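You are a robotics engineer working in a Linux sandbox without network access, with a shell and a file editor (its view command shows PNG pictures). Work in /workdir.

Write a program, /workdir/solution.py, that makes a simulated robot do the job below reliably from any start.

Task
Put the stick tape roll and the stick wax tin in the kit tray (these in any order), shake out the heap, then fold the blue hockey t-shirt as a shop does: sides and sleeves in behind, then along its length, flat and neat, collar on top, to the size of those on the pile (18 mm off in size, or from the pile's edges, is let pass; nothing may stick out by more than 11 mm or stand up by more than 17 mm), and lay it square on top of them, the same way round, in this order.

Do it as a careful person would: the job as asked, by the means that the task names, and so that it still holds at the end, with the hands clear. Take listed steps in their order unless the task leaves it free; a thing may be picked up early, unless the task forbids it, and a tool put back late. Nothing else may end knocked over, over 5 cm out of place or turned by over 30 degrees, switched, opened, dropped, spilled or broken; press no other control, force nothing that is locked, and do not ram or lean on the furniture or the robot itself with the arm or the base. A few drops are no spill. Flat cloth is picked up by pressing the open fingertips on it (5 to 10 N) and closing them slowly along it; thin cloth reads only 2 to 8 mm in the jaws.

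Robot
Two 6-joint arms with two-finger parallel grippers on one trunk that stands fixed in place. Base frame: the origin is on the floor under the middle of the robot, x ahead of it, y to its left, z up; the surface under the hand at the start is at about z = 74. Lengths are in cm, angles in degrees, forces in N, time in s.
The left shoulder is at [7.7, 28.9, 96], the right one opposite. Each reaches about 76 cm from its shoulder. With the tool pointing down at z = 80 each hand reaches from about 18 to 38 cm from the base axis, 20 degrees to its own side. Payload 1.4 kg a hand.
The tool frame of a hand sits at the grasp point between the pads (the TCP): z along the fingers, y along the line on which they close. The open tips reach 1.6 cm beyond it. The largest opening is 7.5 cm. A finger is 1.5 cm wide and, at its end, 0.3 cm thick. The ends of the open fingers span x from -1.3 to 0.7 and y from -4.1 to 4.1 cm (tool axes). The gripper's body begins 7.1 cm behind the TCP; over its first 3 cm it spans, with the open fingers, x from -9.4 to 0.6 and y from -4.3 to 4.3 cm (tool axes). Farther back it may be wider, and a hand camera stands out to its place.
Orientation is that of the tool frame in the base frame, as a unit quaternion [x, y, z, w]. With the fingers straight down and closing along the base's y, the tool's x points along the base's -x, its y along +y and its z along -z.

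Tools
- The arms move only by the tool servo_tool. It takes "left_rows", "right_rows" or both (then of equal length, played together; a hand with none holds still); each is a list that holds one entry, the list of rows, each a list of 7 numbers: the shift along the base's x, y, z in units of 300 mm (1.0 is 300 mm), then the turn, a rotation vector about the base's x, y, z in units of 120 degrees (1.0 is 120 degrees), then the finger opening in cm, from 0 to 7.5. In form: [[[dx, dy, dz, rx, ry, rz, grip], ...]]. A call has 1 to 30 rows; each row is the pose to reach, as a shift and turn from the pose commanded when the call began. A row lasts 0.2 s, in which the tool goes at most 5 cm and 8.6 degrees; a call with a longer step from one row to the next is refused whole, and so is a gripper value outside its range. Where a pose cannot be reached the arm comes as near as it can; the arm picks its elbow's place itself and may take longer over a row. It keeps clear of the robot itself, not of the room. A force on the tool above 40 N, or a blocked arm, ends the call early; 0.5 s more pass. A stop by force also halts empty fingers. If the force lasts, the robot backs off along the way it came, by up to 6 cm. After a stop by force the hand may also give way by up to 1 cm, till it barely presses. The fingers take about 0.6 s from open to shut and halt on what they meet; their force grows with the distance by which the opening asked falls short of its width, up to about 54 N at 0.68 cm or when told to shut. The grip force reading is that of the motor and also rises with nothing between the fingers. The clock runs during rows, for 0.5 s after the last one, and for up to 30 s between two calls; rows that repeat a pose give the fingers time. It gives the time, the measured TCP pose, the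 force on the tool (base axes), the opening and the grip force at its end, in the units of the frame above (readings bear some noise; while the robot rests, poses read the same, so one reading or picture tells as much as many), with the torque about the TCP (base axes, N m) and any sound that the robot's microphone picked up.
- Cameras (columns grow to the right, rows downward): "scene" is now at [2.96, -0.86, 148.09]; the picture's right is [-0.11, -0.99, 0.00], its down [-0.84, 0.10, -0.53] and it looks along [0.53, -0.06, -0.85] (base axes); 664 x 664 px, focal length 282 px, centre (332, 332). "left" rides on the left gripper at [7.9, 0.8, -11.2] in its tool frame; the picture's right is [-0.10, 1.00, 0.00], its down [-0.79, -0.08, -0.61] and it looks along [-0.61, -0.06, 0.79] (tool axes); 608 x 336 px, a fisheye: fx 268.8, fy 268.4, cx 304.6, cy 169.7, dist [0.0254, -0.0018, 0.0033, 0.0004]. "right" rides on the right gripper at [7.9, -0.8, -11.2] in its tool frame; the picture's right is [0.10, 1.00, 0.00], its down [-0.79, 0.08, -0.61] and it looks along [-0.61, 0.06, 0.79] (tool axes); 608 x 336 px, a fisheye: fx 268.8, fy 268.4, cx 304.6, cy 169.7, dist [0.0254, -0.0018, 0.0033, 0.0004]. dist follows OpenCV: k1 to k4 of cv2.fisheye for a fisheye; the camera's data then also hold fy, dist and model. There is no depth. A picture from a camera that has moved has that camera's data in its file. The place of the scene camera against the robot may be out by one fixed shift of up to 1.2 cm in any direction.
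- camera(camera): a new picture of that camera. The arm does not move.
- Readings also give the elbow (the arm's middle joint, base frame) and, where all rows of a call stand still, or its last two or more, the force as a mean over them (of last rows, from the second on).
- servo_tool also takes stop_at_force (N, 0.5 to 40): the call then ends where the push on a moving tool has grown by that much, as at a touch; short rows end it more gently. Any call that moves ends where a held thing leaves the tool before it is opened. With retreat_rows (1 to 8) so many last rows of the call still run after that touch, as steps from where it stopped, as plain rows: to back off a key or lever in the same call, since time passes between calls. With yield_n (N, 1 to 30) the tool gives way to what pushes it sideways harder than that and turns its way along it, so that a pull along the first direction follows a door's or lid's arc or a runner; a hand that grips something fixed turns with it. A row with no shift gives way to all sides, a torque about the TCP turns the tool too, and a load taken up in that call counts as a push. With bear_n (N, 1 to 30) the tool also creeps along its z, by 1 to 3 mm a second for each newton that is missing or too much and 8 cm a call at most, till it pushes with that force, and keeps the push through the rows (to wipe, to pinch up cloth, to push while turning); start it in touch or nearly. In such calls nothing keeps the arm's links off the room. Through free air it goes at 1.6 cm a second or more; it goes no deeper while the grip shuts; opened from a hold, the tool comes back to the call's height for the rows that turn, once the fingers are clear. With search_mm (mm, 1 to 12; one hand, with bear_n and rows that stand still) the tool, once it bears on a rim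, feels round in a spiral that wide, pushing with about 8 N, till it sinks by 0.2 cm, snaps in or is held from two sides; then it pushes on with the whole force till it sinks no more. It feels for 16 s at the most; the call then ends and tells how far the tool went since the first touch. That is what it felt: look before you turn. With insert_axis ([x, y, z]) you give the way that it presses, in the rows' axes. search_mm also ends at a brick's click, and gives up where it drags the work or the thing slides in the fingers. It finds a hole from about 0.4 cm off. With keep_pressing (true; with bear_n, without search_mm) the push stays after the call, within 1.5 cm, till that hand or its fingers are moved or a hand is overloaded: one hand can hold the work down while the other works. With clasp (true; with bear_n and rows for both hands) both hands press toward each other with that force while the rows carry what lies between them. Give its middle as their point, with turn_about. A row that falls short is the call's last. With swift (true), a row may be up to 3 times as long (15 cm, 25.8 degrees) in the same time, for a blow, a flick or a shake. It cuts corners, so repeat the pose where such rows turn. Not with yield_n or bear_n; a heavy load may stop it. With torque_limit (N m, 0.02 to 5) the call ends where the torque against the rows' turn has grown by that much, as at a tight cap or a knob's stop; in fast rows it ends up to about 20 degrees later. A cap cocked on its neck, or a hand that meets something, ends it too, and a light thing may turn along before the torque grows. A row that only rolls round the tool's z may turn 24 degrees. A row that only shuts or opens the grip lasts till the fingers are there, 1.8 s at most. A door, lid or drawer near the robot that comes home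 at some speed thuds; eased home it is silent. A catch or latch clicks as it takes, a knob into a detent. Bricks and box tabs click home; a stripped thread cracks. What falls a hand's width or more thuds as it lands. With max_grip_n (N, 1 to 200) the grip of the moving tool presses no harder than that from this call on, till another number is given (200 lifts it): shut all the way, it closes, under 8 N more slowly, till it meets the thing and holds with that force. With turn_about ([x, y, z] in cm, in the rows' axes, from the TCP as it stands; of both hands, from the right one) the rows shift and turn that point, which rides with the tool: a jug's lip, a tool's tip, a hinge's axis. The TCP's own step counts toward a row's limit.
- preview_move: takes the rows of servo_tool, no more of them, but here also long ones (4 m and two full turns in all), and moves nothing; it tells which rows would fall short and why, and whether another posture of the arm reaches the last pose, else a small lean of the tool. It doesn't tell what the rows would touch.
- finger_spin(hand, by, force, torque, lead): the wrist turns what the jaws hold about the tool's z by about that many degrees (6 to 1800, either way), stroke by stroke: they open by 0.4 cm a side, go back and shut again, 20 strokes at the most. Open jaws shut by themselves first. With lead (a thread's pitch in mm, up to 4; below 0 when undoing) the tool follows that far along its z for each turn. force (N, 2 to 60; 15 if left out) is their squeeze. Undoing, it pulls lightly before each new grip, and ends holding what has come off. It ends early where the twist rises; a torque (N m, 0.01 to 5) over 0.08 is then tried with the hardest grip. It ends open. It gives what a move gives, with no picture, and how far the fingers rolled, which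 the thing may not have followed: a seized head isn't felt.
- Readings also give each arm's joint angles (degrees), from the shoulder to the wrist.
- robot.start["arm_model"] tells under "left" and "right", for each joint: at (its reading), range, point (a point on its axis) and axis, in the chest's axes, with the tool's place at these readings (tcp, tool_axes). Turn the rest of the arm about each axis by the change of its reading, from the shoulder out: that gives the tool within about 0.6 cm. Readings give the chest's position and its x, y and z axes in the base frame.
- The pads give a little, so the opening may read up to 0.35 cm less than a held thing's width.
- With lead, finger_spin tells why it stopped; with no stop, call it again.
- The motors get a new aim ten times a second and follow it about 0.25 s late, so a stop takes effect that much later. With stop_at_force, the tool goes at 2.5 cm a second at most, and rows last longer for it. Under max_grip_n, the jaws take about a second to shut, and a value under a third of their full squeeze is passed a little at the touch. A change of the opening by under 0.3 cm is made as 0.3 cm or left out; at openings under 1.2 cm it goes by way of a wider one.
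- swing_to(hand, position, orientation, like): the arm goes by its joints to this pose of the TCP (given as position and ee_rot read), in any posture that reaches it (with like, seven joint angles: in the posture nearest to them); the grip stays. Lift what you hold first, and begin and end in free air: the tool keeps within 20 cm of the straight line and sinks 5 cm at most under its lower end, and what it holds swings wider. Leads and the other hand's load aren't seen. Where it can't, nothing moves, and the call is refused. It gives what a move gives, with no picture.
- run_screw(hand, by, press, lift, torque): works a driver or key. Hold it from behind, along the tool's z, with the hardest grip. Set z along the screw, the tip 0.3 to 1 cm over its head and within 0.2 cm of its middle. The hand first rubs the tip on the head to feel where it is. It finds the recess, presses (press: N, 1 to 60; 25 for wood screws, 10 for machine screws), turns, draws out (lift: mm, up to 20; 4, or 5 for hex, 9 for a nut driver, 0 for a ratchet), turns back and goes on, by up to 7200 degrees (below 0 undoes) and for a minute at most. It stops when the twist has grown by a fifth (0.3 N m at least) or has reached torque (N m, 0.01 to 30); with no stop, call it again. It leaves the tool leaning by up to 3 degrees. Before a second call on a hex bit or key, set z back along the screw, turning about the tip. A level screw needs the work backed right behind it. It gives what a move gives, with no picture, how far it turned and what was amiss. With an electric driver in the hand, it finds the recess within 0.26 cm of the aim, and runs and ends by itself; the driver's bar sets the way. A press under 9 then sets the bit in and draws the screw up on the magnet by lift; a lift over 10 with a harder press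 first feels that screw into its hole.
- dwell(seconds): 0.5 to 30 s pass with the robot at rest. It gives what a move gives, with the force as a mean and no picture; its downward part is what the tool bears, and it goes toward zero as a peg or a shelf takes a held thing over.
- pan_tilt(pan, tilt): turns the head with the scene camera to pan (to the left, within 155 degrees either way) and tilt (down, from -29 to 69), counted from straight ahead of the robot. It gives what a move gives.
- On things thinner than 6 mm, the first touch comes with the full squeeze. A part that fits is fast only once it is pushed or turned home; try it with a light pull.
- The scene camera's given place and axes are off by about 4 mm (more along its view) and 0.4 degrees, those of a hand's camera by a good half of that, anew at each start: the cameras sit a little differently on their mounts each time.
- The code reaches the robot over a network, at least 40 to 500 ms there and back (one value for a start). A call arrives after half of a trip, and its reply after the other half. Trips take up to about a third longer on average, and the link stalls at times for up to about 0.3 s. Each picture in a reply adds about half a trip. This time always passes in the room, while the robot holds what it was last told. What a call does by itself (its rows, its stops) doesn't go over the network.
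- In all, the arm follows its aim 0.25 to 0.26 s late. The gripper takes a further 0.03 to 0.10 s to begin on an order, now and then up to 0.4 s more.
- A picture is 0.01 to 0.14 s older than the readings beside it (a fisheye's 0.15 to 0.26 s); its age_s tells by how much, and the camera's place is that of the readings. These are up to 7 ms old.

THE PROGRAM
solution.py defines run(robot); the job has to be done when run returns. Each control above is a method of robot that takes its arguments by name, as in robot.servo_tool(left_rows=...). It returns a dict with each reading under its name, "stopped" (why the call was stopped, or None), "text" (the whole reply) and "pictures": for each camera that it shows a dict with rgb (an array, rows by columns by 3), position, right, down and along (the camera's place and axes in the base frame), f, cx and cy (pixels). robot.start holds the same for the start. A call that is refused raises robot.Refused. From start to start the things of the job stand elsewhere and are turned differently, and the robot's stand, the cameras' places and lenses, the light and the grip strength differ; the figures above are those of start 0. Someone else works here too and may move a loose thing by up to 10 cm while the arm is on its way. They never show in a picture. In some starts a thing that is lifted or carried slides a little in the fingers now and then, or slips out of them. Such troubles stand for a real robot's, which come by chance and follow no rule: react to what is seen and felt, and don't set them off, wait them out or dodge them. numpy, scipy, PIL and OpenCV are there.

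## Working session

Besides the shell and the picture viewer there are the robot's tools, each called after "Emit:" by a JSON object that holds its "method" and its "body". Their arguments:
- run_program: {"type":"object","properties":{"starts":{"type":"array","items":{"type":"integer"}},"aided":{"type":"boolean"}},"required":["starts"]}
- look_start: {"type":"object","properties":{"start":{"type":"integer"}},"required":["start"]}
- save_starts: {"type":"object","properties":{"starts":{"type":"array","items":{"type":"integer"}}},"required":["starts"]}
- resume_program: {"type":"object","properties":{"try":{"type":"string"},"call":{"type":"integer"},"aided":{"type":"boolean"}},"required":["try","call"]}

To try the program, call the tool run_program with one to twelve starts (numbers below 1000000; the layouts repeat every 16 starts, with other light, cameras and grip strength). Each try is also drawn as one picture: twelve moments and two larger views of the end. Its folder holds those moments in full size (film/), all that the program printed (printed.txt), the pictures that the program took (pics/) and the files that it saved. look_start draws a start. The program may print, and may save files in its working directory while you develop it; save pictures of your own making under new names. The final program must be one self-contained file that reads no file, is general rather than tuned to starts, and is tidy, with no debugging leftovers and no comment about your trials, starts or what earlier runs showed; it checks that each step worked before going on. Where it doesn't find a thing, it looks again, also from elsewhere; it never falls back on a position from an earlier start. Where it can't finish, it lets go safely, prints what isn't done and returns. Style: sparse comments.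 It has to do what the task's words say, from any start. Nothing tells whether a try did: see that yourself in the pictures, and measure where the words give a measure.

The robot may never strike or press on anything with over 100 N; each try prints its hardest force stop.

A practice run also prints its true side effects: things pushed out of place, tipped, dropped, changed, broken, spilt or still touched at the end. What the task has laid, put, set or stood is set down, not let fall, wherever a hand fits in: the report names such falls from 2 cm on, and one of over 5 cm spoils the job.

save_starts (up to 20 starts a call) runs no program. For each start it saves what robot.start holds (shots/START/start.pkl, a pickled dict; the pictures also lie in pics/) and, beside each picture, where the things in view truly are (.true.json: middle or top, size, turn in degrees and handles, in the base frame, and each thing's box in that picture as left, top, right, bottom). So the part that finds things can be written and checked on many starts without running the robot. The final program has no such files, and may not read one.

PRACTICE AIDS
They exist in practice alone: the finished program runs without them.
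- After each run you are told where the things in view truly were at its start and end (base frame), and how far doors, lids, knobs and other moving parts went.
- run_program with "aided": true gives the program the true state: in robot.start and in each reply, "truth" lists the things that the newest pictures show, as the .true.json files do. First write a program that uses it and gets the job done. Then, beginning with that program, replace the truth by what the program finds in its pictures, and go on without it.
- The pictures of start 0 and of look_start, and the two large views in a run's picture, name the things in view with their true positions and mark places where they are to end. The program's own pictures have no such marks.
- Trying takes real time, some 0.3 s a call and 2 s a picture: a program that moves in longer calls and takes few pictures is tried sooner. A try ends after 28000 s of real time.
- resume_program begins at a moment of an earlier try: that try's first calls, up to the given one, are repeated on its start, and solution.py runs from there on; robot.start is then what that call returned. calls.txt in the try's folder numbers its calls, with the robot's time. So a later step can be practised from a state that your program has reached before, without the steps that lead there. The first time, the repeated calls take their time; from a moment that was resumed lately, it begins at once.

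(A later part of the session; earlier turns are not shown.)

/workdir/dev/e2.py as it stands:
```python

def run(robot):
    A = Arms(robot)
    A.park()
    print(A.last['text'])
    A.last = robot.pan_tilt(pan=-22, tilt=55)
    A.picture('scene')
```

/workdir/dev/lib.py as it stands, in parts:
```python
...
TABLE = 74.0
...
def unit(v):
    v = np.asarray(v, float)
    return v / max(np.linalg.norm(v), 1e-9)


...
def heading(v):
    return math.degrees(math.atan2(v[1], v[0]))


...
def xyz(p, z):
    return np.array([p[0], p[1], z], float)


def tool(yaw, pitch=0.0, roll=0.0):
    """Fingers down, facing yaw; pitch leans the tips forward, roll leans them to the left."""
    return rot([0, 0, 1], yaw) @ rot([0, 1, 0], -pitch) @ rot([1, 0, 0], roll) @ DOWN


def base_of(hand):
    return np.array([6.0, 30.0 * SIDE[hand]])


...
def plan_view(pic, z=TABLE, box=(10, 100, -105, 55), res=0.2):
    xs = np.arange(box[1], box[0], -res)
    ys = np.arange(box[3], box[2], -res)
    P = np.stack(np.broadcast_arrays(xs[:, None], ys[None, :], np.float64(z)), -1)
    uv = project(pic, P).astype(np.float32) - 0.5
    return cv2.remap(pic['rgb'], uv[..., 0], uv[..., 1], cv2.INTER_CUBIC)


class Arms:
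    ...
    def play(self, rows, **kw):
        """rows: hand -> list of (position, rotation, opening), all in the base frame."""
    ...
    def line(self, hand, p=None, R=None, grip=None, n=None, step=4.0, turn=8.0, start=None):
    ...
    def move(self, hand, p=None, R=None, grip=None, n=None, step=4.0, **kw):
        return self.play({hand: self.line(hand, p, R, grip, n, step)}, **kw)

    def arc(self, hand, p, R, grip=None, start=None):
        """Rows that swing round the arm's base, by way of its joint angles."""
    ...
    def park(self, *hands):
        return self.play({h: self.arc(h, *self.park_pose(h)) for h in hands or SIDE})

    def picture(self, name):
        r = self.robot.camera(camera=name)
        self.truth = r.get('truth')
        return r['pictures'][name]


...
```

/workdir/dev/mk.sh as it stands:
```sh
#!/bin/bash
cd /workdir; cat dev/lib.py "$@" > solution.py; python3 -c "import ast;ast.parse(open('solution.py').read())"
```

Emit:
{"method": "run_program", "body": {"starts": [0,1,2,3,4,5,6,7]}}

```text
start 0: the program ran to its end; ended at 6 s after 3 calls; force stops 0; side effects: none; picture: runs/004_start0/film.png
truly, at the start (base frame, cm): stick tape roll middle [41.2, 23.4, 75.2], turned -72.0 degrees; tray top [59.9, 3.8, 74.4], turned -76.0 degrees; stick wax tin middle [41.3, -0.2, 75.2], turned 177.0 degrees; blue hockey t-shirt middle [45.1, -17.3, 77.2], its own corners (two of the hem, then the upper outer ends) [[42.8, -23.3, 74.1], [45.5, -16.2, 74.1], [55.3, -11.0, 74.1], [50.6, -23.6, 74.1]], the middle of its top edge [56.7, -14.8, 74.3], 18% lying open; kit tray middle [59.9, 3.8, 75.7], turned -76.0 degrees
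truly, at the end (base frame, cm): stick tape roll middle [41.2, 23.4, 75.2], turned -72.0 degrees; tray top [59.9, 3.8, 74.4], turned -76.0 degrees; stick wax tin middle [41.3, -0.2, 75.2], turned 177.0 degrees; blue hockey t-shirt middle [45.1, -17.3, 77.2], its own corners (two of the hem, then the upper outer ends) [[42.8, -23.3, 74.1], [45.5, -16.2, 74.1], [55.3, -11.0, 74.1], [50.6, -23.6, 74.1]], the middle of its top edge [56.7, -14.8, 74.3], 18% lying open; folded red t-shirt middle [48.9, -53.5, 77.1], turned -95.0 degrees
clock: 3.7
left_position: [8.67, 58.2, 97.98]
left_ee_rot: [-0.679, 0.734, -0.001, 0.001]
left_ft_force: [0.2, 2.2, 1.2]
left_moment: [-0.01, 0.04, 0.04]
left_width: 7.5
left_grasp_force: 0.1
left_joint angles: [-84.8, 12.1, 0.0, 91.2, 76.8, 89.9, 0.7]
left_elbow: [6.7, 37.49, 121.81]
right_position: [8.42, -57.71, 97.95]
right_ee_rot: [0.678, 0.735, -0.002, -0.005]
right_ft_force: [0.6, -1.5, 0.3]
right_moment: [0.03, 0.0, -0.08]
right_width: 7.5
right_grasp_force: 0.0
right_joint angles: [-84.8, 11.2, 0.0, 92.4, 76.7, 90.5, 0.6]
right_elbow: [6.6, -37.11, 121.89]
left joints allow a turn about the tool's z of: [120.0, -120.0]
right joints allow a turn about the tool's z of: [120.0, -120.0]
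chest position: [-0.0, -0.01, 96.02]
chest axes: [[1.0, 0.0, 0.0], [0.0, 1.0, 0.0], [0.0, 0.0, 1.0]]
head pan, tilt: [-6.5, 57.8]

start 1: the program ran to its end; ended at 5 s after 3 calls; force stops 0; side effects: none; picture: runs/004_start1/film.png
truly, at the start (base frame, cm): stick tape roll middle [41.0, 16.4, 75.2], turned -103.0 degrees; tray top [61.0, 10.6, 74.4], turned -61.0 degrees; stick wax tin middle [39.8, 4.1, 75.2], turned -100.0 degrees; blue hockey t-shirt middle [52.4, -29.2, 74.2], its own corners (two of the hem, then the upper outer ends) [[26.3, -47.3, 74.2], [26.5, -10.8, 74.3], [65.2, -1.9, 74.3], [64.9, -56.7, 74.3]], the middle of its top edge [74.8, -29.4, 74.2], 100% lying open
truly, at the end (base frame, cm): stick tape roll middle [41.0, 16.4, 75.2], turned -103.0 degrees; tray top [61.0, 10.6, 74.4], turned -61.0 degrees; stick wax tin middle [39.8, 4.1, 75.2], turned -100.0 degrees; blue hockey t-shirt middle [52.4, -29.2, 74.2], its own corners (two of the hem, then the upper outer ends) [[26.3, -47.3, 74.2], [26.5, -10.8, 74.3], [65.2, -1.9, 74.3], [64.9, -56.7, 74.3]], the middle of its top edge [74.8, -29.4, 74.2], 100% lying open
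clock: 3.0
left_position: [8.17, 58.06, 98.06]
left_ee_rot: [-0.671, 0.741, 0.004, 0.0]
left_ft_force: [0.1, 2.6, 0.3]
left_moment: [0.0, -0.03, -0.04]
left_width: 7.5
left_grasp_force: 0.0
left_joint angles: [-85.2, 11.4, 0.0, 91.9, 76.4, 90.3, -0.9]
left_elbow: [6.6, 37.21, 121.9]
right_position: [8.42, -58.08, 97.8]
right_ee_rot: [0.677, 0.736, -0.001, 0.0]
right_ft_force: [0.6, 1.3, -1.1]
right_moment: [-0.04, -0.02, 0.0]
right_width: 7.5
right_grasp_force: 0.2
right_joint angles: [-85.0, 11.6, 0.0, 92.2, 76.1, 90.1, 0.2]
right_elbow: [6.6, -37.29, 121.89]
left joints allow a turn about the tool's z of: [120.0, -120.0]
right joints allow a turn about the tool's z of: [120.0, -120.0]
chest position: [0.0, 0.01, 95.99]
chest axes: [[1.0, 0.0, 0.0], [0.0, 1.0, 0.0], [0.0, 0.0, 1.0]]
head pan, tilt: [-21.8, 67.8]

start 2: the program ran to its end; ended at 5 s after 3 calls; force stops 0; side effects: none; picture: runs/004_start2/film.png
truly, at the start (base frame, cm): stick tape roll middle [30.1, 26.8, 75.2], turned -71.0 degrees; tray top [46.3, 19.0, 74.4], turned -109.0 degrees; stick wax tin middle [28.3, 17.9, 75.2], turned 87.0 degrees; blue hockey t-shirt middle [48.8, -18.3, 74.2], its own corners (two of the hem, then the upper outer ends) [[22.8, -36.6, 74.2], [22.8, -0.1, 74.2], [61.4, 9.1, 74.3], [61.5, -45.7, 74.3]], the middle of its top edge [71.2, -18.3, 74.2], 100% lying open; kit tray middle [46.3, 19.0, 75.7], turned -109.0 degrees
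truly, at the end (base frame, cm): stick tape roll middle [30.1, 26.8, 75.2], turned -71.0 degrees; tray top [46.3, 19.0, 74.4], turned -109.0 degrees; stick wax tin middle [28.3, 17.9, 75.2], turned 87.0 degrees; blue hockey t-shirt middle [48.8, -18.3, 74.2], its own corners (two of the hem, then the upper outer ends) [[22.8, -36.6, 74.2], [22.8, -0.1, 74.2], [61.4, 9.1, 74.3], [61.5, -45.7, 74.3]], the middle of its top edge [71.2, -18.3, 74.2], 100% lying open; folded red t-shirt middle [44.4, -66.2, 77.1], turned -73.0 degrees; folded grey t-shirt middle [44.3, -65.3, 75.0], turned -75.0 degrees
clock: 3.6
left_position: [8.35, 58.27, 97.9]
left_ee_rot: [-0.678, 0.735, 0.001, -0.002]
left_ft_force: [0.1, 0.6, 0.6]
left_moment: [-0.01, 0.07, 0.04]
left_width: 7.5
left_grasp_force: 0.0
left_joint angles: [-85.2, 12.3, 0.0, 91.2, 76.6, 90.2, 0.1]
left_elbow: [6.6, 37.59, 121.79]
right_position: [7.98, -57.66, 97.95]
right_ee_rot: [0.68, 0.734, -0.001, -0.005]
right_ft_force: [-1.2, -0.9, 0.6]
right_moment: [0.02, -0.04, -0.02]
right_width: 7.5
right_grasp_force: 0.1
right_joint angles: [-85.6, 11.0, 0.0, 92.7, 76.6, 90.4, 0.0]
right_elbow: [6.5, -37.0, 121.88]
left joints allow a turn about the tool's z of: [120.0, -120.0]
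right joints allow a turn about the tool's z of: [120.0, -120.0]
chest position: [0.01, -0.04, 96.01]
chest axes: [[1.0, 0.0, 0.0], [0.0, 1.0, 0.0], [0.0, 0.0, 1.0]]
head pan, tilt: [-9.1, 64.3]

start 3: the program ran to its end; ended at 5 s after 3 calls; force stops 0; side effects: none; picture: runs/004_start3/film.png
truly, at the start (base frame, cm): stick tape roll middle [32.9, 15.5, 75.2], turned 45.0 degrees; tray top [59.5, 16.4, 74.4], turned -57.0 degrees; stick wax tin middle [42.6, 18.5, 75.2], turned -119.0 degrees; blue hockey t-shirt middle [54.3, -22.3, 74.2], its own corners (two of the hem, then the upper outer ends) [[28.0, -40.1, 74.2], [28.7, -3.6, 74.3], [67.5, 4.9, 74.3], [66.5, -50.0, 74.3]], the middle of its top edge [76.7, -22.7, 74.2], 100% lying open; kit tray middle [59.5, 16.4, 75.7], turned -57.0 degrees
truly, at the end (base frame, cm): stick tape roll middle [32.9, 15.5, 75.2], turned 45.0 degrees; tray top [59.5, 16.4, 74.4], turned -57.0 degrees; stick wax tin middle [42.6, 18.5, 75.2], turned -119.0 degrees; blue hockey t-shirt middle [54.3, -22.3, 74.2], its own corners (two of the hem, then the upper outer ends) [[28.0, -40.1, 74.2], [28.7, -3.6, 74.3], [67.5, 4.9, 74.3], [66.5, -50.0, 74.3]], the middle of its top edge [76.7, -22.7, 74.2], 100% lying open
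clock: 3.6
left_position: [8.58, 57.96, 98.12]
left_ee_rot: [-0.678, 0.735, 0.001, -0.003]
left_ft_force: [-1.5, -0.3, 0.6]
left_moment: [-0.01, 0.02, 0.05]
left_width: 7.5
left_grasp_force: 0.0
left_joint angles: [-84.7, 11.5, 0.0, 91.6, 76.9, 90.3, 0.8]
left_elbow: [6.69, 37.21, 121.88]
right_position: [8.67, -57.86, 97.96]
right_ee_rot: [0.679, 0.734, -0.003, 0.0]
right_ft_force: [-0.7, -1.3, -1.1]
right_moment: [-0.01, -0.05, -0.08]
right_width: 7.5
right_grasp_force: 0.0
right_joint angles: [-84.6, 11.1, 0.0, 92.4, 76.3, 90.2, 1.0]
right_elbow: [6.7, -37.09, 121.9]
left joints allow a turn about the tool's z of: [120.0, -120.0]
right joints allow a turn about the tool's z of: [120.0, -120.0]
chest position: [-0.0, 0.01, 96.0]
chest axes: [[1.0, 0.0, 0.0], [0.0, 1.0, 0.0], [0.0, 0.0, 1.0]]
head pan, tilt: [-16.9, 61.9]

start 4: the program ran to its end; ended at 6 s after 3 calls; force stops 0; side effects: none; picture: runs/004_start4/film.png
truly, at the start (base frame, cm): stick tape roll middle [44.8, 32.4, 75.2], turned -88.0 degrees; tray top [53.6, 17.0, 74.4], turned -104.0 degrees; stick wax tin middle [27.9, 17.0, 75.2], turned -88.0 degrees; blue hockey t-shirt middle [52.2, -19.3, 74.2], its own corners (two of the hem, then the upper outer ends) [[25.7, -36.9, 74.2], [26.7, -0.4, 74.3], [65.6, 7.8, 74.3], [64.1, -47.1, 74.3]], the middle of its top edge [74.6, -19.9, 74.2], 100% lying open; kit tray middle [53.6, 17.0, 75.7], turned -104.0 degrees
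truly, at the end (base frame, cm): stick tape roll middle [44.8, 32.4, 75.2], turned -88.0 degrees; tray top [53.6, 17.0, 74.4], turned -104.0 degrees; stick wax tin middle [27.9, 17.0, 75.2], turned -88.0 degrees; blue hockey t-shirt middle [52.2, -19.3, 74.2], its own corners (two of the hem, then the upper outer ends) [[25.7, -36.9, 74.2], [26.7, -0.4, 74.3], [65.6, 7.8, 74.3], [64.1, -47.1, 74.3]], the middle of its top edge [74.6, -19.9, 74.2], 100% lying open; folded red t-shirt middle [43.6, -63.6, 77.1], turned -73.0 degrees; folded grey t-shirt middle [43.5, -62.7, 75.0], turned -76.0 degrees
clock: 3.7
left_position: [8.28, 57.79, 98.01]
left_ee_rot: [-0.672, 0.74, 0.002, -0.004]
left_ft_force: [-0.3, -1.7, 0.0]
left_moment: [-0.01, 0.07, -0.01]
left_width: 7.5
left_grasp_force: 0.0
left_joint angles: [-84.9, 11.2, 0.0, 92.3, 76.7, 90.5, -0.4]
left_elbow: [6.62, 37.08, 121.9]
right_position: [8.48, -57.91, 97.95]
right_ee_rot: [0.679, 0.734, -0.004, -0.001]
right_ft_force: [-0.9, -0.4, -1.2]
right_moment: [0.0, -0.08, -0.05]
right_width: 7.5
right_grasp_force: 0.1
right_joint angles: [-84.8, 11.1, 0.0, 92.5, 76.2, 90.4, 0.8]
right_elbow: [6.59, -37.09, 121.91]
left joints allow a turn about the tool's z of: [120.0, -120.0]
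right joints allow a turn about the tool's z of: [120.0, -120.0]
chest position: [-0.02, -0.0, 96.02]
chest axes: [[1.0, 0.0, 0.0], [0.0, 1.0, 0.0], [0.0, 0.0, 1.0]]
head pan, tilt: [-8.9, 68.8]

start 5: the program ran to its end; ended at 5 s after 3 calls; force stops 0; side effects: none; picture: runs/004_start5/film.png
truly, at the start (base frame, cm): stick tape roll middle [50.2, 4.6, 75.2], turned -80.0 degrees; tray top [68.7, 3.3, 74.4], turned -120.0 degrees; stick wax tin middle [43.4, -5.6, 75.2], turned -56.0 degrees; blue hockey t-shirt middle [45.8, -26.0, 77.0], its own corners (two of the hem, then the upper outer ends) [[38.2, -23.5, 74.2], [44.6, -28.8, 74.5], [44.1, -34.5, 74.1], [40.8, -16.8, 74.1]], the middle of its top edge [55.5, -29.0, 74.9], 18% lying open
truly, at the end (base frame, cm): stick tape roll middle [50.2, 4.6, 75.2], turned -80.0 degrees; tray top [68.7, 3.3, 74.4], turned -120.0 degrees; stick wax tin middle [43.4, -5.6, 75.2], turned -56.0 degrees; blue hockey t-shirt middle [45.8, -26.0, 77.0], its own corners (two of the hem, then the upper outer ends) [[38.2, -23.5, 74.2], [44.6, -28.8, 74.5], [44.1, -34.5, 74.1], [40.8, -16.8, 74.1]], the middle of its top edge [55.5, -29.0, 74.9], 18% lying open
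clock: 3.1
left_position: [8.19, 57.9, 97.92]
left_ee_rot: [-0.672, 0.74, 0.004, -0.001]
left_ft_force: [-0.2, -2.0, -0.8]
left_moment: [0.01, 0.02, -0.03]
left_width: 7.5
left_grasp_force: 0.1
left_joint angles: [-85.1, 11.1, 0.0, 92.6, 76.2, 90.4, -0.7]
left_elbow: [6.59, 37.0, 121.91]
right_position: [8.55, -57.71, 97.86]
right_ee_rot: [0.679, 0.734, 0.0, -0.002]
right_ft_force: [-0.8, 1.9, -1.6]
right_moment: [-0.01, -0.01, -0.07]
right_width: 7.5
right_grasp_force: 0.1
right_joint angles: [-84.8, 11.1, 0.0, 92.7, 76.4, 90.2, 0.8]
right_elbow: [6.61, -37.0, 121.9]
left joints allow a turn about the tool's z of: [120.0, -120.0]
right joints allow a turn about the tool's z of: [120.0, -120.0]
chest position: [0.0, -0.02, 96.0]
chest axes: [[1.0, 0.0, 0.0], [0.0, 1.0, 0.0], [0.0, 0.0, 1.0]]
head pan, tilt: [-9.4, 62.5]

start 6: the program ran to its end; ended at 5 s after 3 calls; force stops 0; side effects: none; picture: runs/004_start6/film.png
truly, at the start (base frame, cm): stick tape roll middle [49.2, 11.0, 75.2], turned -88.0 degrees; tray top [64.3, 14.0, 74.4], turned -81.0 degrees; stick wax tin middle [37.7, -5.5, 75.2], turned -18.0 degrees; blue hockey t-shirt middle [46.7, -19.1, 77.2], its own corners (two of the hem, then the upper outer ends) [[44.2, -13.2, 74.1], [47.1, -20.2, 74.1], [43.6, -30.7, 74.1], [38.3, -18.3, 74.1]], the middle of its top edge [39.9, -28.9, 74.3], 18% lying open
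truly, at the end (base frame, cm): stick tape roll middle [49.2, 11.0, 75.2], turned -88.0 degrees; tray top [64.3, 14.0, 74.4], turned -81.0 degrees; stick wax tin middle [37.7, -5.5, 75.2], turned -18.0 degrees; blue hockey t-shirt middle [46.7, -19.1, 77.2], its own corners (two of the hem, then the upper outer ends) [[44.2, -13.2, 74.1], [47.1, -20.2, 74.1], [43.6, -30.7, 74.1], [38.3, -18.3, 74.1]], the middle of its top edge [39.9, -28.9, 74.3], 18% lying open
clock: 3.1
left_position: [8.22, 57.97, 98.01]
left_ee_rot: [-0.672, 0.741, 0.003, -0.003]
left_ft_force: [-0.4, -2.6, -1.0]
left_moment: [0.02, 0.02, -0.04]
left_width: 7.49
left_grasp_force: 0.1
left_joint angles: [-85.1, 11.5, 0.0, 92.0, 76.6, 90.4, -0.7]
left_elbow: [6.59, 37.21, 121.88]
right_position: [8.47, -58.14, 97.99]
right_ee_rot: [0.679, 0.734, -0.003, 0.0]
right_ft_force: [-0.4, 0.7, -1.4]
right_moment: [0.0, 0.0, -0.04]
right_width: 7.49
right_grasp_force: 0.1
right_joint angles: [-84.9, 11.7, 0.0, 91.6, 76.5, 90.2, 0.5]
right_elbow: [6.59, -37.31, 121.79]
left joints allow a turn about the tool's z of: [120.0, -120.0]
right joints allow a turn about the tool's z of: [120.0, -120.0]
chest position: [-0.0, -0.02, 96.0]
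chest axes: [[1.0, -0.0001, 0.0], [0.0001, 1.0, 0.0], [0.0, 0.0, 1.0]]
head pan, tilt: [-14.5, 52.0]

start 7: the program ran to its end; ended at 6 s after 3 calls; force stops 0; side effects: none; picture: runs/004_start7/film.png
truly, at the start (base frame, cm): stick tape roll middle [38.3, 30.4, 75.2], turned -95.0 degrees; tray top [56.7, 25.1, 74.4], turned -120.0 degrees; stick wax tin middle [33.3, 20.3, 75.2], turned -127.0 degrees; blue hockey t-shirt middle [51.5, -13.6, 74.2], its own corners (two of the hem, then the upper outer ends) [[24.7, -30.6, 74.2], [26.5, 5.8, 74.2], [65.5, 13.1, 74.3], [62.8, -41.7, 74.3]], the middle of its top edge [73.9, -14.7, 74.2], 100% lying open; kit tray middle [56.7, 25.1, 75.7], turned -120.0 degrees
truly, at the end (base frame, cm): stick tape roll middle [38.3, 30.4, 75.2], turned -95.0 degrees; tray top [56.7, 25.1, 74.4], turned -120.0 degrees; stick wax tin middle [33.3, 20.3, 75.2], turned -127.0 degrees; blue hockey t-shirt middle [51.5, -13.6, 74.2], its own corners (two of the hem, then the upper outer ends) [[24.7, -30.6, 74.2], [26.5, 5.8, 74.2], [65.5, 13.1, 74.3], [62.8, -41.7, 74.3]], the middle of its top edge [73.9, -14.7, 74.2], 100% lying open
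clock: 4.0
left_position: [8.1, 57.69, 98.08]
left_ee_rot: [-0.677, 0.736, 0.001, -0.002]
left_ft_force: [-0.8, -1.6, -0.7]
left_moment: [-0.01, 0.03, 0.03]
left_width: 7.5
left_grasp_force: 0.1
left_joint angles: [-85.5, 10.9, 0.0, 92.4, 76.8, 90.2, -0.3]
left_elbow: [6.58, 37.0, 121.9]
right_position: [8.36, -57.91, 97.97]
right_ee_rot: [0.68, 0.733, -0.001, -0.002]
right_ft_force: [0.4, 0.3, -1.4]
right_moment: [-0.04, 0.01, 0.0]
right_width: 7.5
right_grasp_force: 0.0
right_joint angles: [-85.1, 11.4, 0.0, 92.1, 76.5, 90.3, 0.6]
right_elbow: [6.61, -37.21, 121.92]
left joints allow a turn about the tool's z of: [120.0, -120.0]
right joints allow a turn about the tool's z of: [120.0, -120.0]
chest position: [0.0, -0.01, 95.99]
chest axes: [[1.0, 0.0, 0.0], [0.0, 1.0, 0.0], [0.0, 0.0, 1.0]]
head pan, tilt: [-4.6, 62.4]
```

```bash
cd /workdir; ls -l --time-style=full-iso runs/*/printed.txt runs/*/film.png
```

```text
-rw-r--r-- 1 agent agent 784944 1970-01-01 00:00:00.000000000 +0000 runs/003_start1/film.png
-rw-r--r-- 1 agent agent   4967 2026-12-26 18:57:51.222823345 +0000 runs/003_start1/printed.txt
-rw-r--r-- 1 agent agent 730068 1970-01-01 00:00:00.000000000 +0000 runs/004_start0/film.png
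-rw-r--r-- 1 agent agent    831 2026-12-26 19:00:40.285561488 +0000 runs/004_start0/printed.txt
-rw-r--r-- 1 agent agent 683927 1970-01-01 00:00:00.000000000 +0000 runs/004_start1/film.png
-rw-r--r-- 1 agent agent    825 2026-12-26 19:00:02.427503018 +0000 runs/004_start1/printed.txt
-rw-r--r-- 1 agent agent 701292 1970-01-01 00:00:00.000000000 +0000 runs/004_start2/film.png
-rw-r--r-- 1 agent agent    832 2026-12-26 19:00:04.365186316 +0000 runs/004_start2/printed.txt
-rw-r--r-- 1 agent agent 675580 1970-01-01 00:00:00.000000000 +0000 runs/004_start3/film.png
-rw-r--r-- 1 agent agent    835 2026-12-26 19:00:03.360045067 +0000 runs/004_start3/printed.txt
-rw-r--r-- 1 agent agent 720091 1970-01-01 00:00:00.000000000 +0000 runs/004_start4/film.png
-rw-r--r-- 1 agent agent    839 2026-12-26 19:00:38.196588074 +0000 runs/004_start4/printed.txt
-rw-r--r-- 1 agent agent 688225 1970-01-01 00:00:00.000000000 +0000 runs/004_start5/film.png
-rw-r--r-- 1 agent agent    832 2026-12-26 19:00:04.755503116 +0000 runs/004_start5/printed.txt
-rw-r--r-- 1 agent agent 683249 1970-01-01 00:00:00.000000000 +0000 runs/004_start6/film.png
-rw-r--r-- 1 agent agent    844 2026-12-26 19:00:01.698347439 +0000 runs/004_start6/printed.txt
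-rw-r--r-- 1 agent agent 727294 1970-01-01 00:00:00.000000000 +0000 runs/004_start7/film.png
-rw-r--r-- 1 agent agent    833 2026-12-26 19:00:05.955503166 +0000 runs/004_start7/printed.txt
```

```bash
cd /workdir; sed -i "/print(A.last/d" dev/e2.py; dev/mk.sh dev/e2.py
```

```text
(no output)
```

Emit:
{"method": "run_program", "body": {"starts": [8,9,10,11,12,13,14,15]}}

```text
start 8: the program ran to its end; ended at 5 s after 3 calls; force stops 0; side effects: none; picture: runs/005_start8/film.png
truly, at the start (base frame, cm): stick tape roll middle [44.0, 14.1, 75.2], turned -113.0 degrees; tray top [62.2, 12.6, 74.4], turned -129.0 degrees; stick wax tin middle [42.2, 5.3, 75.2], turned 72.0 degrees; blue hockey t-shirt middle [46.0, -17.9, 77.2], its own corners (two of the hem, then the upper outer ends) [[47.3, -24.1, 74.1], [45.8, -16.8, 74.1], [51.1, -7.0, 74.1], [54.0, -20.2, 74.1]], the middle of its top edge [54.4, -9.5, 74.3], 18% lying open
truly, at the end (base frame, cm): stick tape roll middle [44.0, 14.1, 75.2], turned -113.0 degrees; tray top [62.2, 12.6, 74.4], turned -129.0 degrees; stick wax tin middle [42.2, 5.3, 75.2], turned 72.0 degrees; blue hockey t-shirt middle [46.0, -17.9, 77.2], its own corners (two of the hem, then the upper outer ends) [[47.3, -24.1, 74.1], [45.8, -16.8, 74.1], [51.1, -7.0, 74.1], [54.0, -20.2, 74.1]], the middle of its top edge [54.4, -9.5, 74.3], 18% lying open

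start 9: the program ran to its end; ended at 5 s after 3 calls; force stops 0; side effects: none; picture: runs/005_start9/film.png
truly, at the start (base frame, cm): stick tape roll middle [30.9, 19.3, 75.2], turned -74.0 degrees; tray top [59.4, 25.3, 74.4], turned -113.0 degrees; stick wax tin middle [38.6, 11.0, 75.2], turned -91.0 degrees; blue hockey t-shirt middle [51.8, -17.5, 74.2], its own corners (two of the hem, then the upper outer ends) [[24.6, -33.9, 74.2], [27.1, 2.5, 74.3], [66.3, 9.0, 74.3], [62.6, -45.7, 74.3]], the middle of its top edge [74.1, -19.0, 74.2], 100% lying open; kit tray middle [59.4, 25.3, 75.7], turned -113.0 degrees
truly, at the end (base frame, cm): stick tape roll middle [30.9, 19.3, 75.2], turned -74.0 degrees; tray top [59.4, 25.3, 74.4], turned -113.0 degrees; stick wax tin middle [38.6, 11.0, 75.2], turned -91.0 degrees; blue hockey t-shirt middle [51.8, -17.5, 74.2], its own corners (two of the hem, then the upper outer ends) [[24.6, -33.9, 74.2], [27.1, 2.5, 74.3], [66.3, 9.0, 74.3], [62.6, -45.7, 74.3]], the middle of its top edge [74.1, -19.0, 74.2], 100% lying open

start 10: the program ran to its end; ended at 6 s after 3 calls; force stops 0; side effects: none; picture: runs/005_start10/film.png
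truly, at the start (base frame, cm): stick tape roll middle [42.3, 22.6, 75.2], turned -60.0 degrees; tray top [49.9, 2.0, 74.4], turned -95.0 degrees; stick wax tin middle [31.0, -3.3, 75.2], turned 149.0 degrees; blue hockey t-shirt middle [42.0, -20.6, 77.0], its own corners (two of the hem, then the upper outer ends) [[49.8, -18.4, 74.2], [41.5, -17.7, 74.5], [38.6, -12.7, 74.1], [51.4, -25.4, 74.1]], the middle of its top edge [32.4, -23.6, 74.9], 17% lying open; kit tray middle [49.9, 2.0, 75.7], turned -95.0 degrees
truly, at the end (base frame, cm): stick tape roll middle [42.3, 22.6, 75.2], turned -60.0 degrees; tray top [49.9, 2.0, 74.4], turned -95.0 degrees; stick wax tin middle [31.0, -3.3, 75.2], turned 149.0 degrees; blue hockey t-shirt middle [42.0, -20.6, 77.0], its own corners (two of the hem, then the upper outer ends) [[49.8, -18.4, 74.2], [41.5, -17.7, 74.5], [38.6, -12.7, 74.1], [51.4, -25.4, 74.1]], the middle of its top edge [32.4, -23.6, 74.9], 17% lying open; folded red t-shirt middle [43.6, -71.1, 77.1], turned -114.0 degrees; folded grey t-shirt middle [43.5, -70.3, 75.0], turned -116.0 degrees

start 11: the program ran to its end; ended at 5 s after 3 calls; force stops 0; side effects: none; picture: runs/005_start11/film.png
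truly, at the start (base frame, cm): stick tape roll middle [37.1, 20.5, 75.2], turned 50.0 degrees; tray top [56.3, 17.5, 74.4], turned -108.0 degrees; stick wax tin middle [30.3, 7.7, 75.2], turned 60.0 degrees; blue hockey t-shirt middle [51.1, -21.8, 74.2], its own corners (two of the hem, then the upper outer ends) [[24.6, -39.3, 74.2], [25.7, -2.8, 74.3], [64.6, 5.2, 74.3], [62.9, -49.7, 74.3]], the middle of its top edge [73.5, -22.5, 74.2], 100% lying open
truly, at the end (base frame, cm): stick tape roll middle [37.1, 20.5, 75.2], turned 50.0 degrees; tray top [56.3, 17.5, 74.4], turned -108.0 degrees; stick wax tin middle [30.3, 7.7, 75.2], turned 60.0 degrees; blue hockey t-shirt middle [51.1, -21.8, 74.2], its own corners (two of the hem, then the upper outer ends) [[24.6, -39.3, 74.2], [25.7, -2.8, 74.3], [64.6, 5.2, 74.3], [62.9, -49.7, 74.3]], the middle of its top edge [73.5, -22.5, 74.2], 100% lying open; folded red t-shirt middle [40.8, -61.0, 77.1], turned -90.0 degrees; folded grey t-shirt middle [40.5, -60.8, 75.0], turned -93.0 degrees

start 12: the program ran to its end; ended at 5 s after 3 calls; force stops 0; side effects: none; picture: runs/005_start12/film.png
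truly, at the start (base frame, cm): stick tape roll middle [33.7, 25.4, 75.2], turned -117.0 degrees; tray top [48.9, 12.5, 74.4], turned -86.0 degrees; stick wax tin middle [34.7, 11.7, 75.2], turned -77.0 degrees; blue hockey t-shirt middle [52.2, -17.6, 74.2], its own corners (two of the hem, then the upper outer ends) [[25.5, -34.7, 74.2], [27.0, 1.7, 74.3], [66.0, 9.3, 74.3], [63.8, -45.5, 74.3]], the middle of its top edge [74.6, -18.5, 74.2], 100% lying open; kit tray middle [48.9, 12.5, 75.7], turned -86.0 degrees
truly, at the end (base frame, cm): stick tape roll middle [33.7, 25.4, 75.2], turned -117.0 degrees; tray top [48.9, 12.5, 74.4], turned -86.0 degrees; stick wax tin middle [34.7, 11.7, 75.2], turned -77.0 degrees; blue hockey t-shirt middle [52.2, -17.6, 74.2], its own corners (two of the hem, then the upper outer ends) [[25.5, -34.7, 74.2], [27.0, 1.7, 74.3], [66.0, 9.3, 74.3], [63.8, -45.5, 74.3]], the middle of its top edge [74.6, -18.5, 74.2], 100% lying open; folded red t-shirt middle [48.1, -62.2, 77.1], turned -66.0 degrees; folded grey t-shirt middle [47.8, -61.9, 75.0], turned -68.0 degrees

start 13: the program ran to its end; ended at 5 s after 3 calls; force stops 0; side effects: none; picture: runs/005_start13/film.png
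truly, at the start (base frame, cm): stick tape roll middle [35.9, 17.8, 75.2], turned -77.0 degrees; tray top [66.7, 11.4, 74.4], turned -62.0 degrees; stick wax tin middle [40.8, 4.1, 75.2], turned -14.0 degrees; blue hockey t-shirt middle [46.7, -17.9, 77.2], its own corners (two of the hem, then the upper outer ends) [[50.3, -23.2, 74.1], [46.1, -17.0, 74.1], [47.4, -5.9, 74.1], [55.0, -17.0, 74.1]], the middle of its top edge [51.4, -7.0, 74.3], 18% lying open; kit tray middle [66.7, 11.4, 75.7], turned -62.0 degrees
truly, at the end (base frame, cm): stick tape roll middle [35.9, 17.8, 75.2], turned -77.0 degrees; tray top [66.7, 11.4, 74.4], turned -62.0 degrees; stick wax tin middle [40.8, 4.1, 75.2], turned -14.0 degrees; blue hockey t-shirt middle [46.7, -17.9, 77.2], its own corners (two of the hem, then the upper outer ends) [[50.3, -23.2, 74.1], [46.1, -17.0, 74.1], [47.4, -5.9, 74.1], [55.0, -17.0, 74.1]], the middle of its top edge [51.4, -7.0, 74.3], 18% lying open

start 14: the program ran to its end; ended at 7 s after 3 calls; force stops 0; side effects: none; picture: runs/005_start14/film.png
truly, at the start (base frame, cm): stick tape roll middle [34.3, 3.5, 75.2], turned 145.0 degrees; tray top [61.2, 6.8, 74.4], turned -105.0 degrees; stick wax tin middle [36.8, -12.4, 75.2], turned -6.0 degrees; blue hockey t-shirt middle [46.3, -25.4, 77.0], its own corners (two of the hem, then the upper outer ends) [[46.0, -17.4, 74.2], [43.2, -25.2, 74.5], [37.7, -26.7, 74.1], [53.2, -17.5, 74.1]], the middle of its top edge [46.8, -35.5, 74.9], 18% lying open; kit tray middle [61.2, 6.8, 75.7], turned -105.0 degrees
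truly, at the end (base frame, cm): stick tape roll middle [34.3, 3.5, 75.2], turned 145.0 degrees; tray top [61.2, 6.8, 74.4], turned -105.0 degrees; stick wax tin middle [36.8, -12.4, 75.2], turned -6.0 degrees; blue hockey t-shirt middle [46.3, -25.4, 77.0], its own corners (two of the hem, then the upper outer ends) [[46.0, -17.4, 74.2], [43.2, -25.2, 74.5], [37.7, -26.7, 74.1], [53.2, -17.5, 74.1]], the middle of its top edge [46.8, -35.5, 74.9], 18% lying open

start 15: the program ran to its end; ended at 5 s after 3 calls; force stops 0; side effects: none; picture: runs/005_start15/film.png
truly, at the start (base frame, cm): stick tape roll middle [26.6, -3.1, 75.2], turned -73.0 degrees; tray top [44.8, 10.5, 74.4], turned -86.0 degrees; stick wax tin middle [40.5, -6.0, 75.2], turned -55.0 degrees; blue hockey t-shirt middle [45.6, -33.6, 74.2], its own corners (two of the hem, then the upper outer ends) [[19.0, -50.8, 74.2], [20.3, -14.4, 74.3], [59.3, -6.6, 74.3], [57.3, -61.4, 74.3]], the middle of its top edge [68.0, -34.4, 74.2], 100% lying open; kit tray middle [44.8, 10.5, 75.7], turned -86.0 degrees
truly, at the end (base frame, cm): stick tape roll middle [26.6, -3.1, 75.2], turned -73.0 degrees; tray top [44.8, 10.5, 74.4], turned -86.0 degrees; stick wax tin middle [40.5, -6.0, 75.2], turned -55.0 degrees; blue hockey t-shirt middle [45.6, -33.6, 74.2], its own corners (two of the hem, then the upper outer ends) [[19.0, -50.8, 74.2], [20.3, -14.4, 74.3], [59.3, -6.6, 74.3], [57.3, -61.4, 74.3]], the middle of its top edge [68.0, -34.4, 74.2], 100% lying open; folded red t-shirt middle [38.1, -81.1, 77.1], turned -78.0 degrees; folded grey t-shirt middle [38.1, -80.1, 75.0], turned -80.0 degrees; divider middle [27.0, 92.0, 76.6], turned -90.0 degrees
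```

```bash
cd /workdir; cat > dev/util.py <<'E'
import json, glob, sys, numpy as np, cv2
from PIL import Image
def load(path):
    d=json.load(open(path.replace('.png','.json')))
    d={k:(np.array(v) if isinstance(v,list) else v) for k,v in d.items()}
    d['rgb']=np.array(Image.open(path).convert('RGB'))
    return d
def sheet(ims, cols, path, labels=None, scale=1):
    h=max(i.shape[0] for i in ims); w=max(i.shape[1] for i in ims)
    rows=(len(ims)+cols-1)//cols
    W=np.zeros((rows*h,cols*w,3),np.uint8)
    for k,i in enumerate(ims):
        i=np.ascontiguousarray(i).copy()
        if i.ndim==2: i=np.dstack([i]*3)
        if labels: cv2.putText(i,str(labels[k]),(4,16),0,0.55,(255,0,255),2)
        W[k//cols*h:k//cols*h+i.shape[0],k%cols*w:k%cols*w+i.shape[1]]=i
    if scale!=1: W=cv2.resize(W,None,fx=scale,fy=scale,interpolation=cv2.INTER_AREA if scale<1 else cv2.INTER_CUBIC)
    Image.fromarray(W).save(path)
E
cd dev; python3 - <<E
from lib import *
from util import *
ims=[]
for i in range(16):
    p=load(sorted(glob.glob(f'../runs/00[45]_start{i}/pics/*scene.png'))[-1])
    im=plan_view(p,box=(0,110,-120,70),res=0.5)
    for h,c in(('left',(0,160,0)),('right',(255,0,0))):
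        b=base_of(h)
        for r in (48,61): cv2.circle(im,(int((70-b[1])*2),int((110-b[0])*2)),r*2,c,1)
    ims.append(im)
sheet(ims,4,'../v/a.png',list(range(16)))
E
```

```text
(no output)
```

View /workdir/v/a.png

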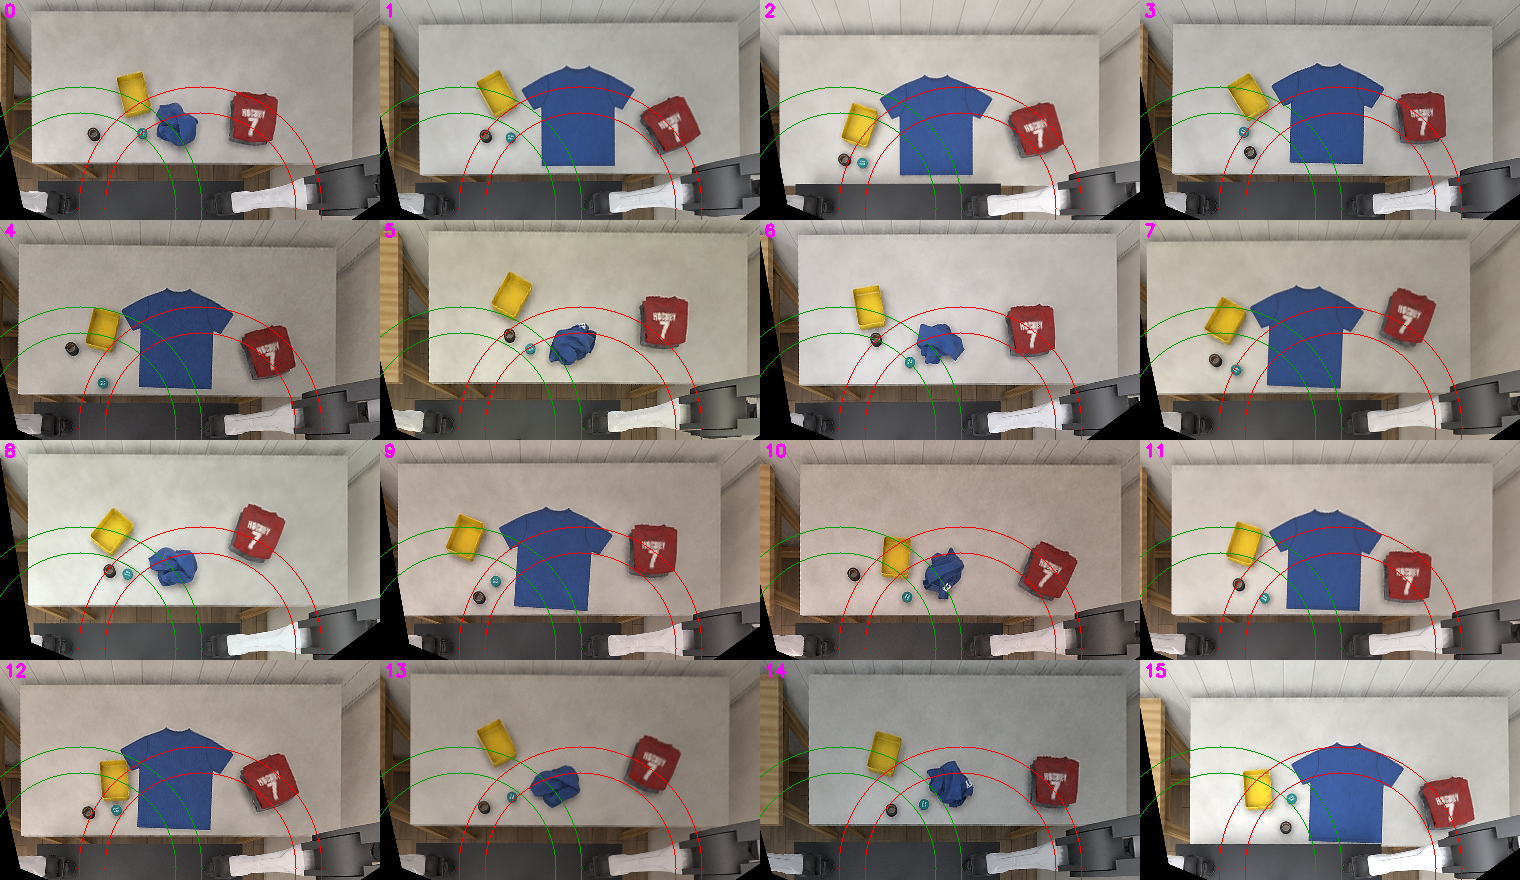

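```bash
cd /workdir/dev; python3 - <<E
from lib import *
from util import *
ims=[]
for i,c in [(0,(48.9,-53.5)),(2,(44.4,-66.2)),(11,(40.8,-61))]:
    p=load(sorted(glob.glob(f'../runs/00[45]_start{i}/pics/*scene.png'))[-1])
    im=plan_view(p,z=78,box=(c[0]-20,c[0]+20,c[1]-20,c[1]+20),res=0.08)
    for k in range(0,500,125//2): 
        pass
    for k in np.arange(0,41,5): 
        cv2.line(im,(int(k/0.08),0),(int(k/0.08),8),(0,0,0)); cv2.line(im,(0,int(k/0.08)),(8,int(k/0.08)),(0,0,0))
    ims.append(im)
p=load('../runs/003_start1/pics/002_right.png')
ims.append(plan_view(p,z=78,box=(28,68,-92,-52),res=0.08))
p=load('../shots/0/pics/000_right.png')
ims.append(plan_view(p,z=78,box=(29,69,-73,-33),res=0.08))
p=load(sorted(glob.glob(f'../runs/00[45]_start2/pics/*scene.png'))[-1])
ims.append(plan_view(p,z=74.3,box=(17,77,-48,12),res=0.12))
sheet(ims,3,'../v/a.png')
E
grep -h -o '{"name": "folded[^}]*}' ../shots/*/pics/*.true.json | head -6
```

```text
(no output)
```

View /workdir/v/a.png

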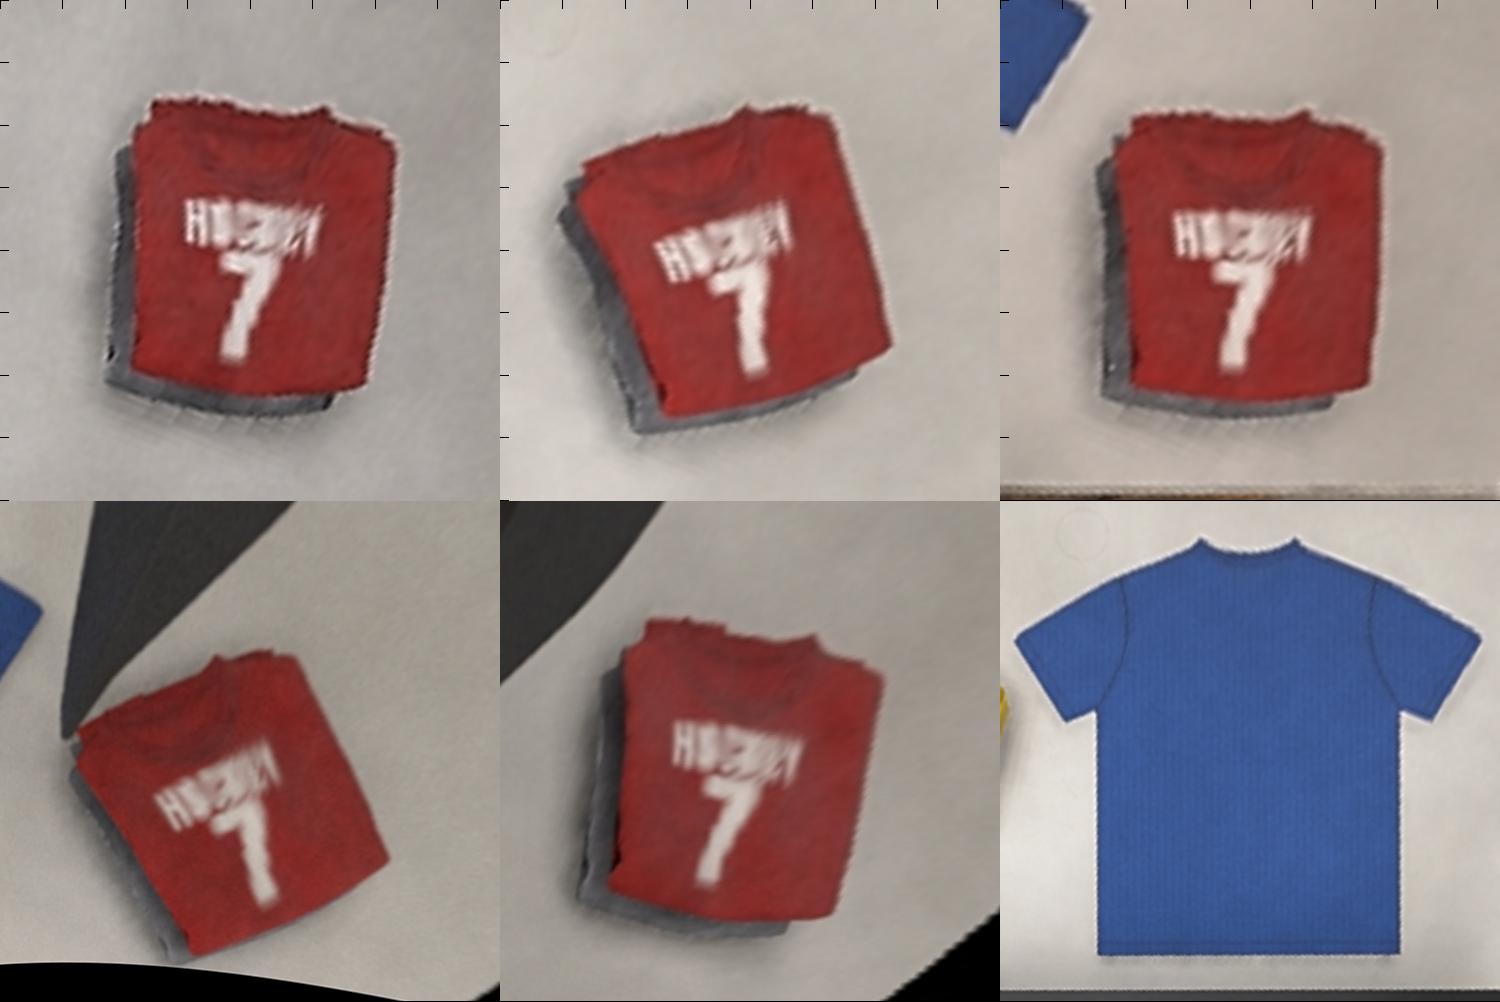

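```bash
cd /workdir; cat >> dev/lib.py <<'E'


LOG = open('log.txt', 'a') if __name__ != 'lib' else None
T0 = time.time()


def log(*a):
    with np.printoptions(precision=2, suppress=True):
        print(*a, file=LOG, flush=True)


def state(A, hand, tag=''):
    r = A.last
    log(f"{tag:10s} t={r['clock']:.1f} real={time.time() - T0:.0f}", hand, 'pos', r[hand + '_position'], 'cmd', A.cmd[hand][0], 'F', r[hand + '_ft_force'], 'w', r[hand + '_width'], 'gf', r[hand + '_grasp_force'], r['stopped'])


def pinch(A, hand, p, R, opening=4.0, force=6, z=TABLE):
    A.play({hand: A.arc(hand, xyz(p, z + 8), R, opening)})
    A.move(hand, xyz(p, z + 2.3), step=2.5)
    state(A, hand, 'near')
    A.move(hand, n=6, bear_n=force)
    state(A, hand, 'bear')
    A.move(hand, grip=0, n=8, bear_n=force)
    state(A, hand, 'closed')


def fold_rows(A, hand, q, height, n=14, R=None, zend=None):
    p0, R0 = A.cmd[hand]
    q = xyz(q, zend or p0[2] + 1)
    rv = Rot.from_matrix((R0 if R is None else R) @ R0.T).as_rotvec()
    rows = []
    for t in np.arange(1, n + 1) / n:
        s = (1 - math.cos(math.pi * t)) / 2
        p = p0 + (q - p0) * s
        p[2] += height * math.sin(math.pi * t)
        rows.append((p, Rot.from_rotvec(rv * t).as_matrix() @ R0, A.grip[hand]))
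    return rows
E
cat > dev/e3.py <<'E'

def run(robot):
    A = Arms(robot)
    A.park()
    A.last = robot.pan_tilt(pan=-22, tilt=55)
    A.picture('scene')
    log(A.truth)
    sh = [t for t in A.truth if 'blue' in t['name']][0]
    oc = np.array(sh['own_corners'])[:, :2]
    hem = (oc[0] + oc[1]) / 2
    u = unit(np.array(sh['neck'][:2]) - hem); v = np.array([-u[1], u[0]])
    P = lambda a, b: hem + u * a + v * b
    mode = {-36.6: 0, -40.1: 1, -36.9: 2, -33.9: 3}[oc[0][1]]
    a, b = [(28, -17), (33, -22.5), (38, -20), (22, -17)][mode]
    h = 'right'
    pinch(A, h, P(a, b), tool(heading(u), 15))
    A.picture('right')
    rows = fold_rows(A, h, P(a, -20 - b), (-b - 10) * 0.8, n=16)
    A.play({h: rows[:8]})
    state(A, h, 'mid')
    A.picture('scene'); A.picture('right')
    A.play({h: rows[8:]})
    state(A, h, 'end')
    A.picture('right')
    A.move(h, grip=3, n=4)
    A.move(h, A.cmd[h][0] + [0, 0, 8], step=2)
    A.picture('right')
    A.park('right')
    A.picture('scene')
    state(A, h, 'parked')
E
dev/mk.sh dev/e3.py
```

```text
(no output)
```

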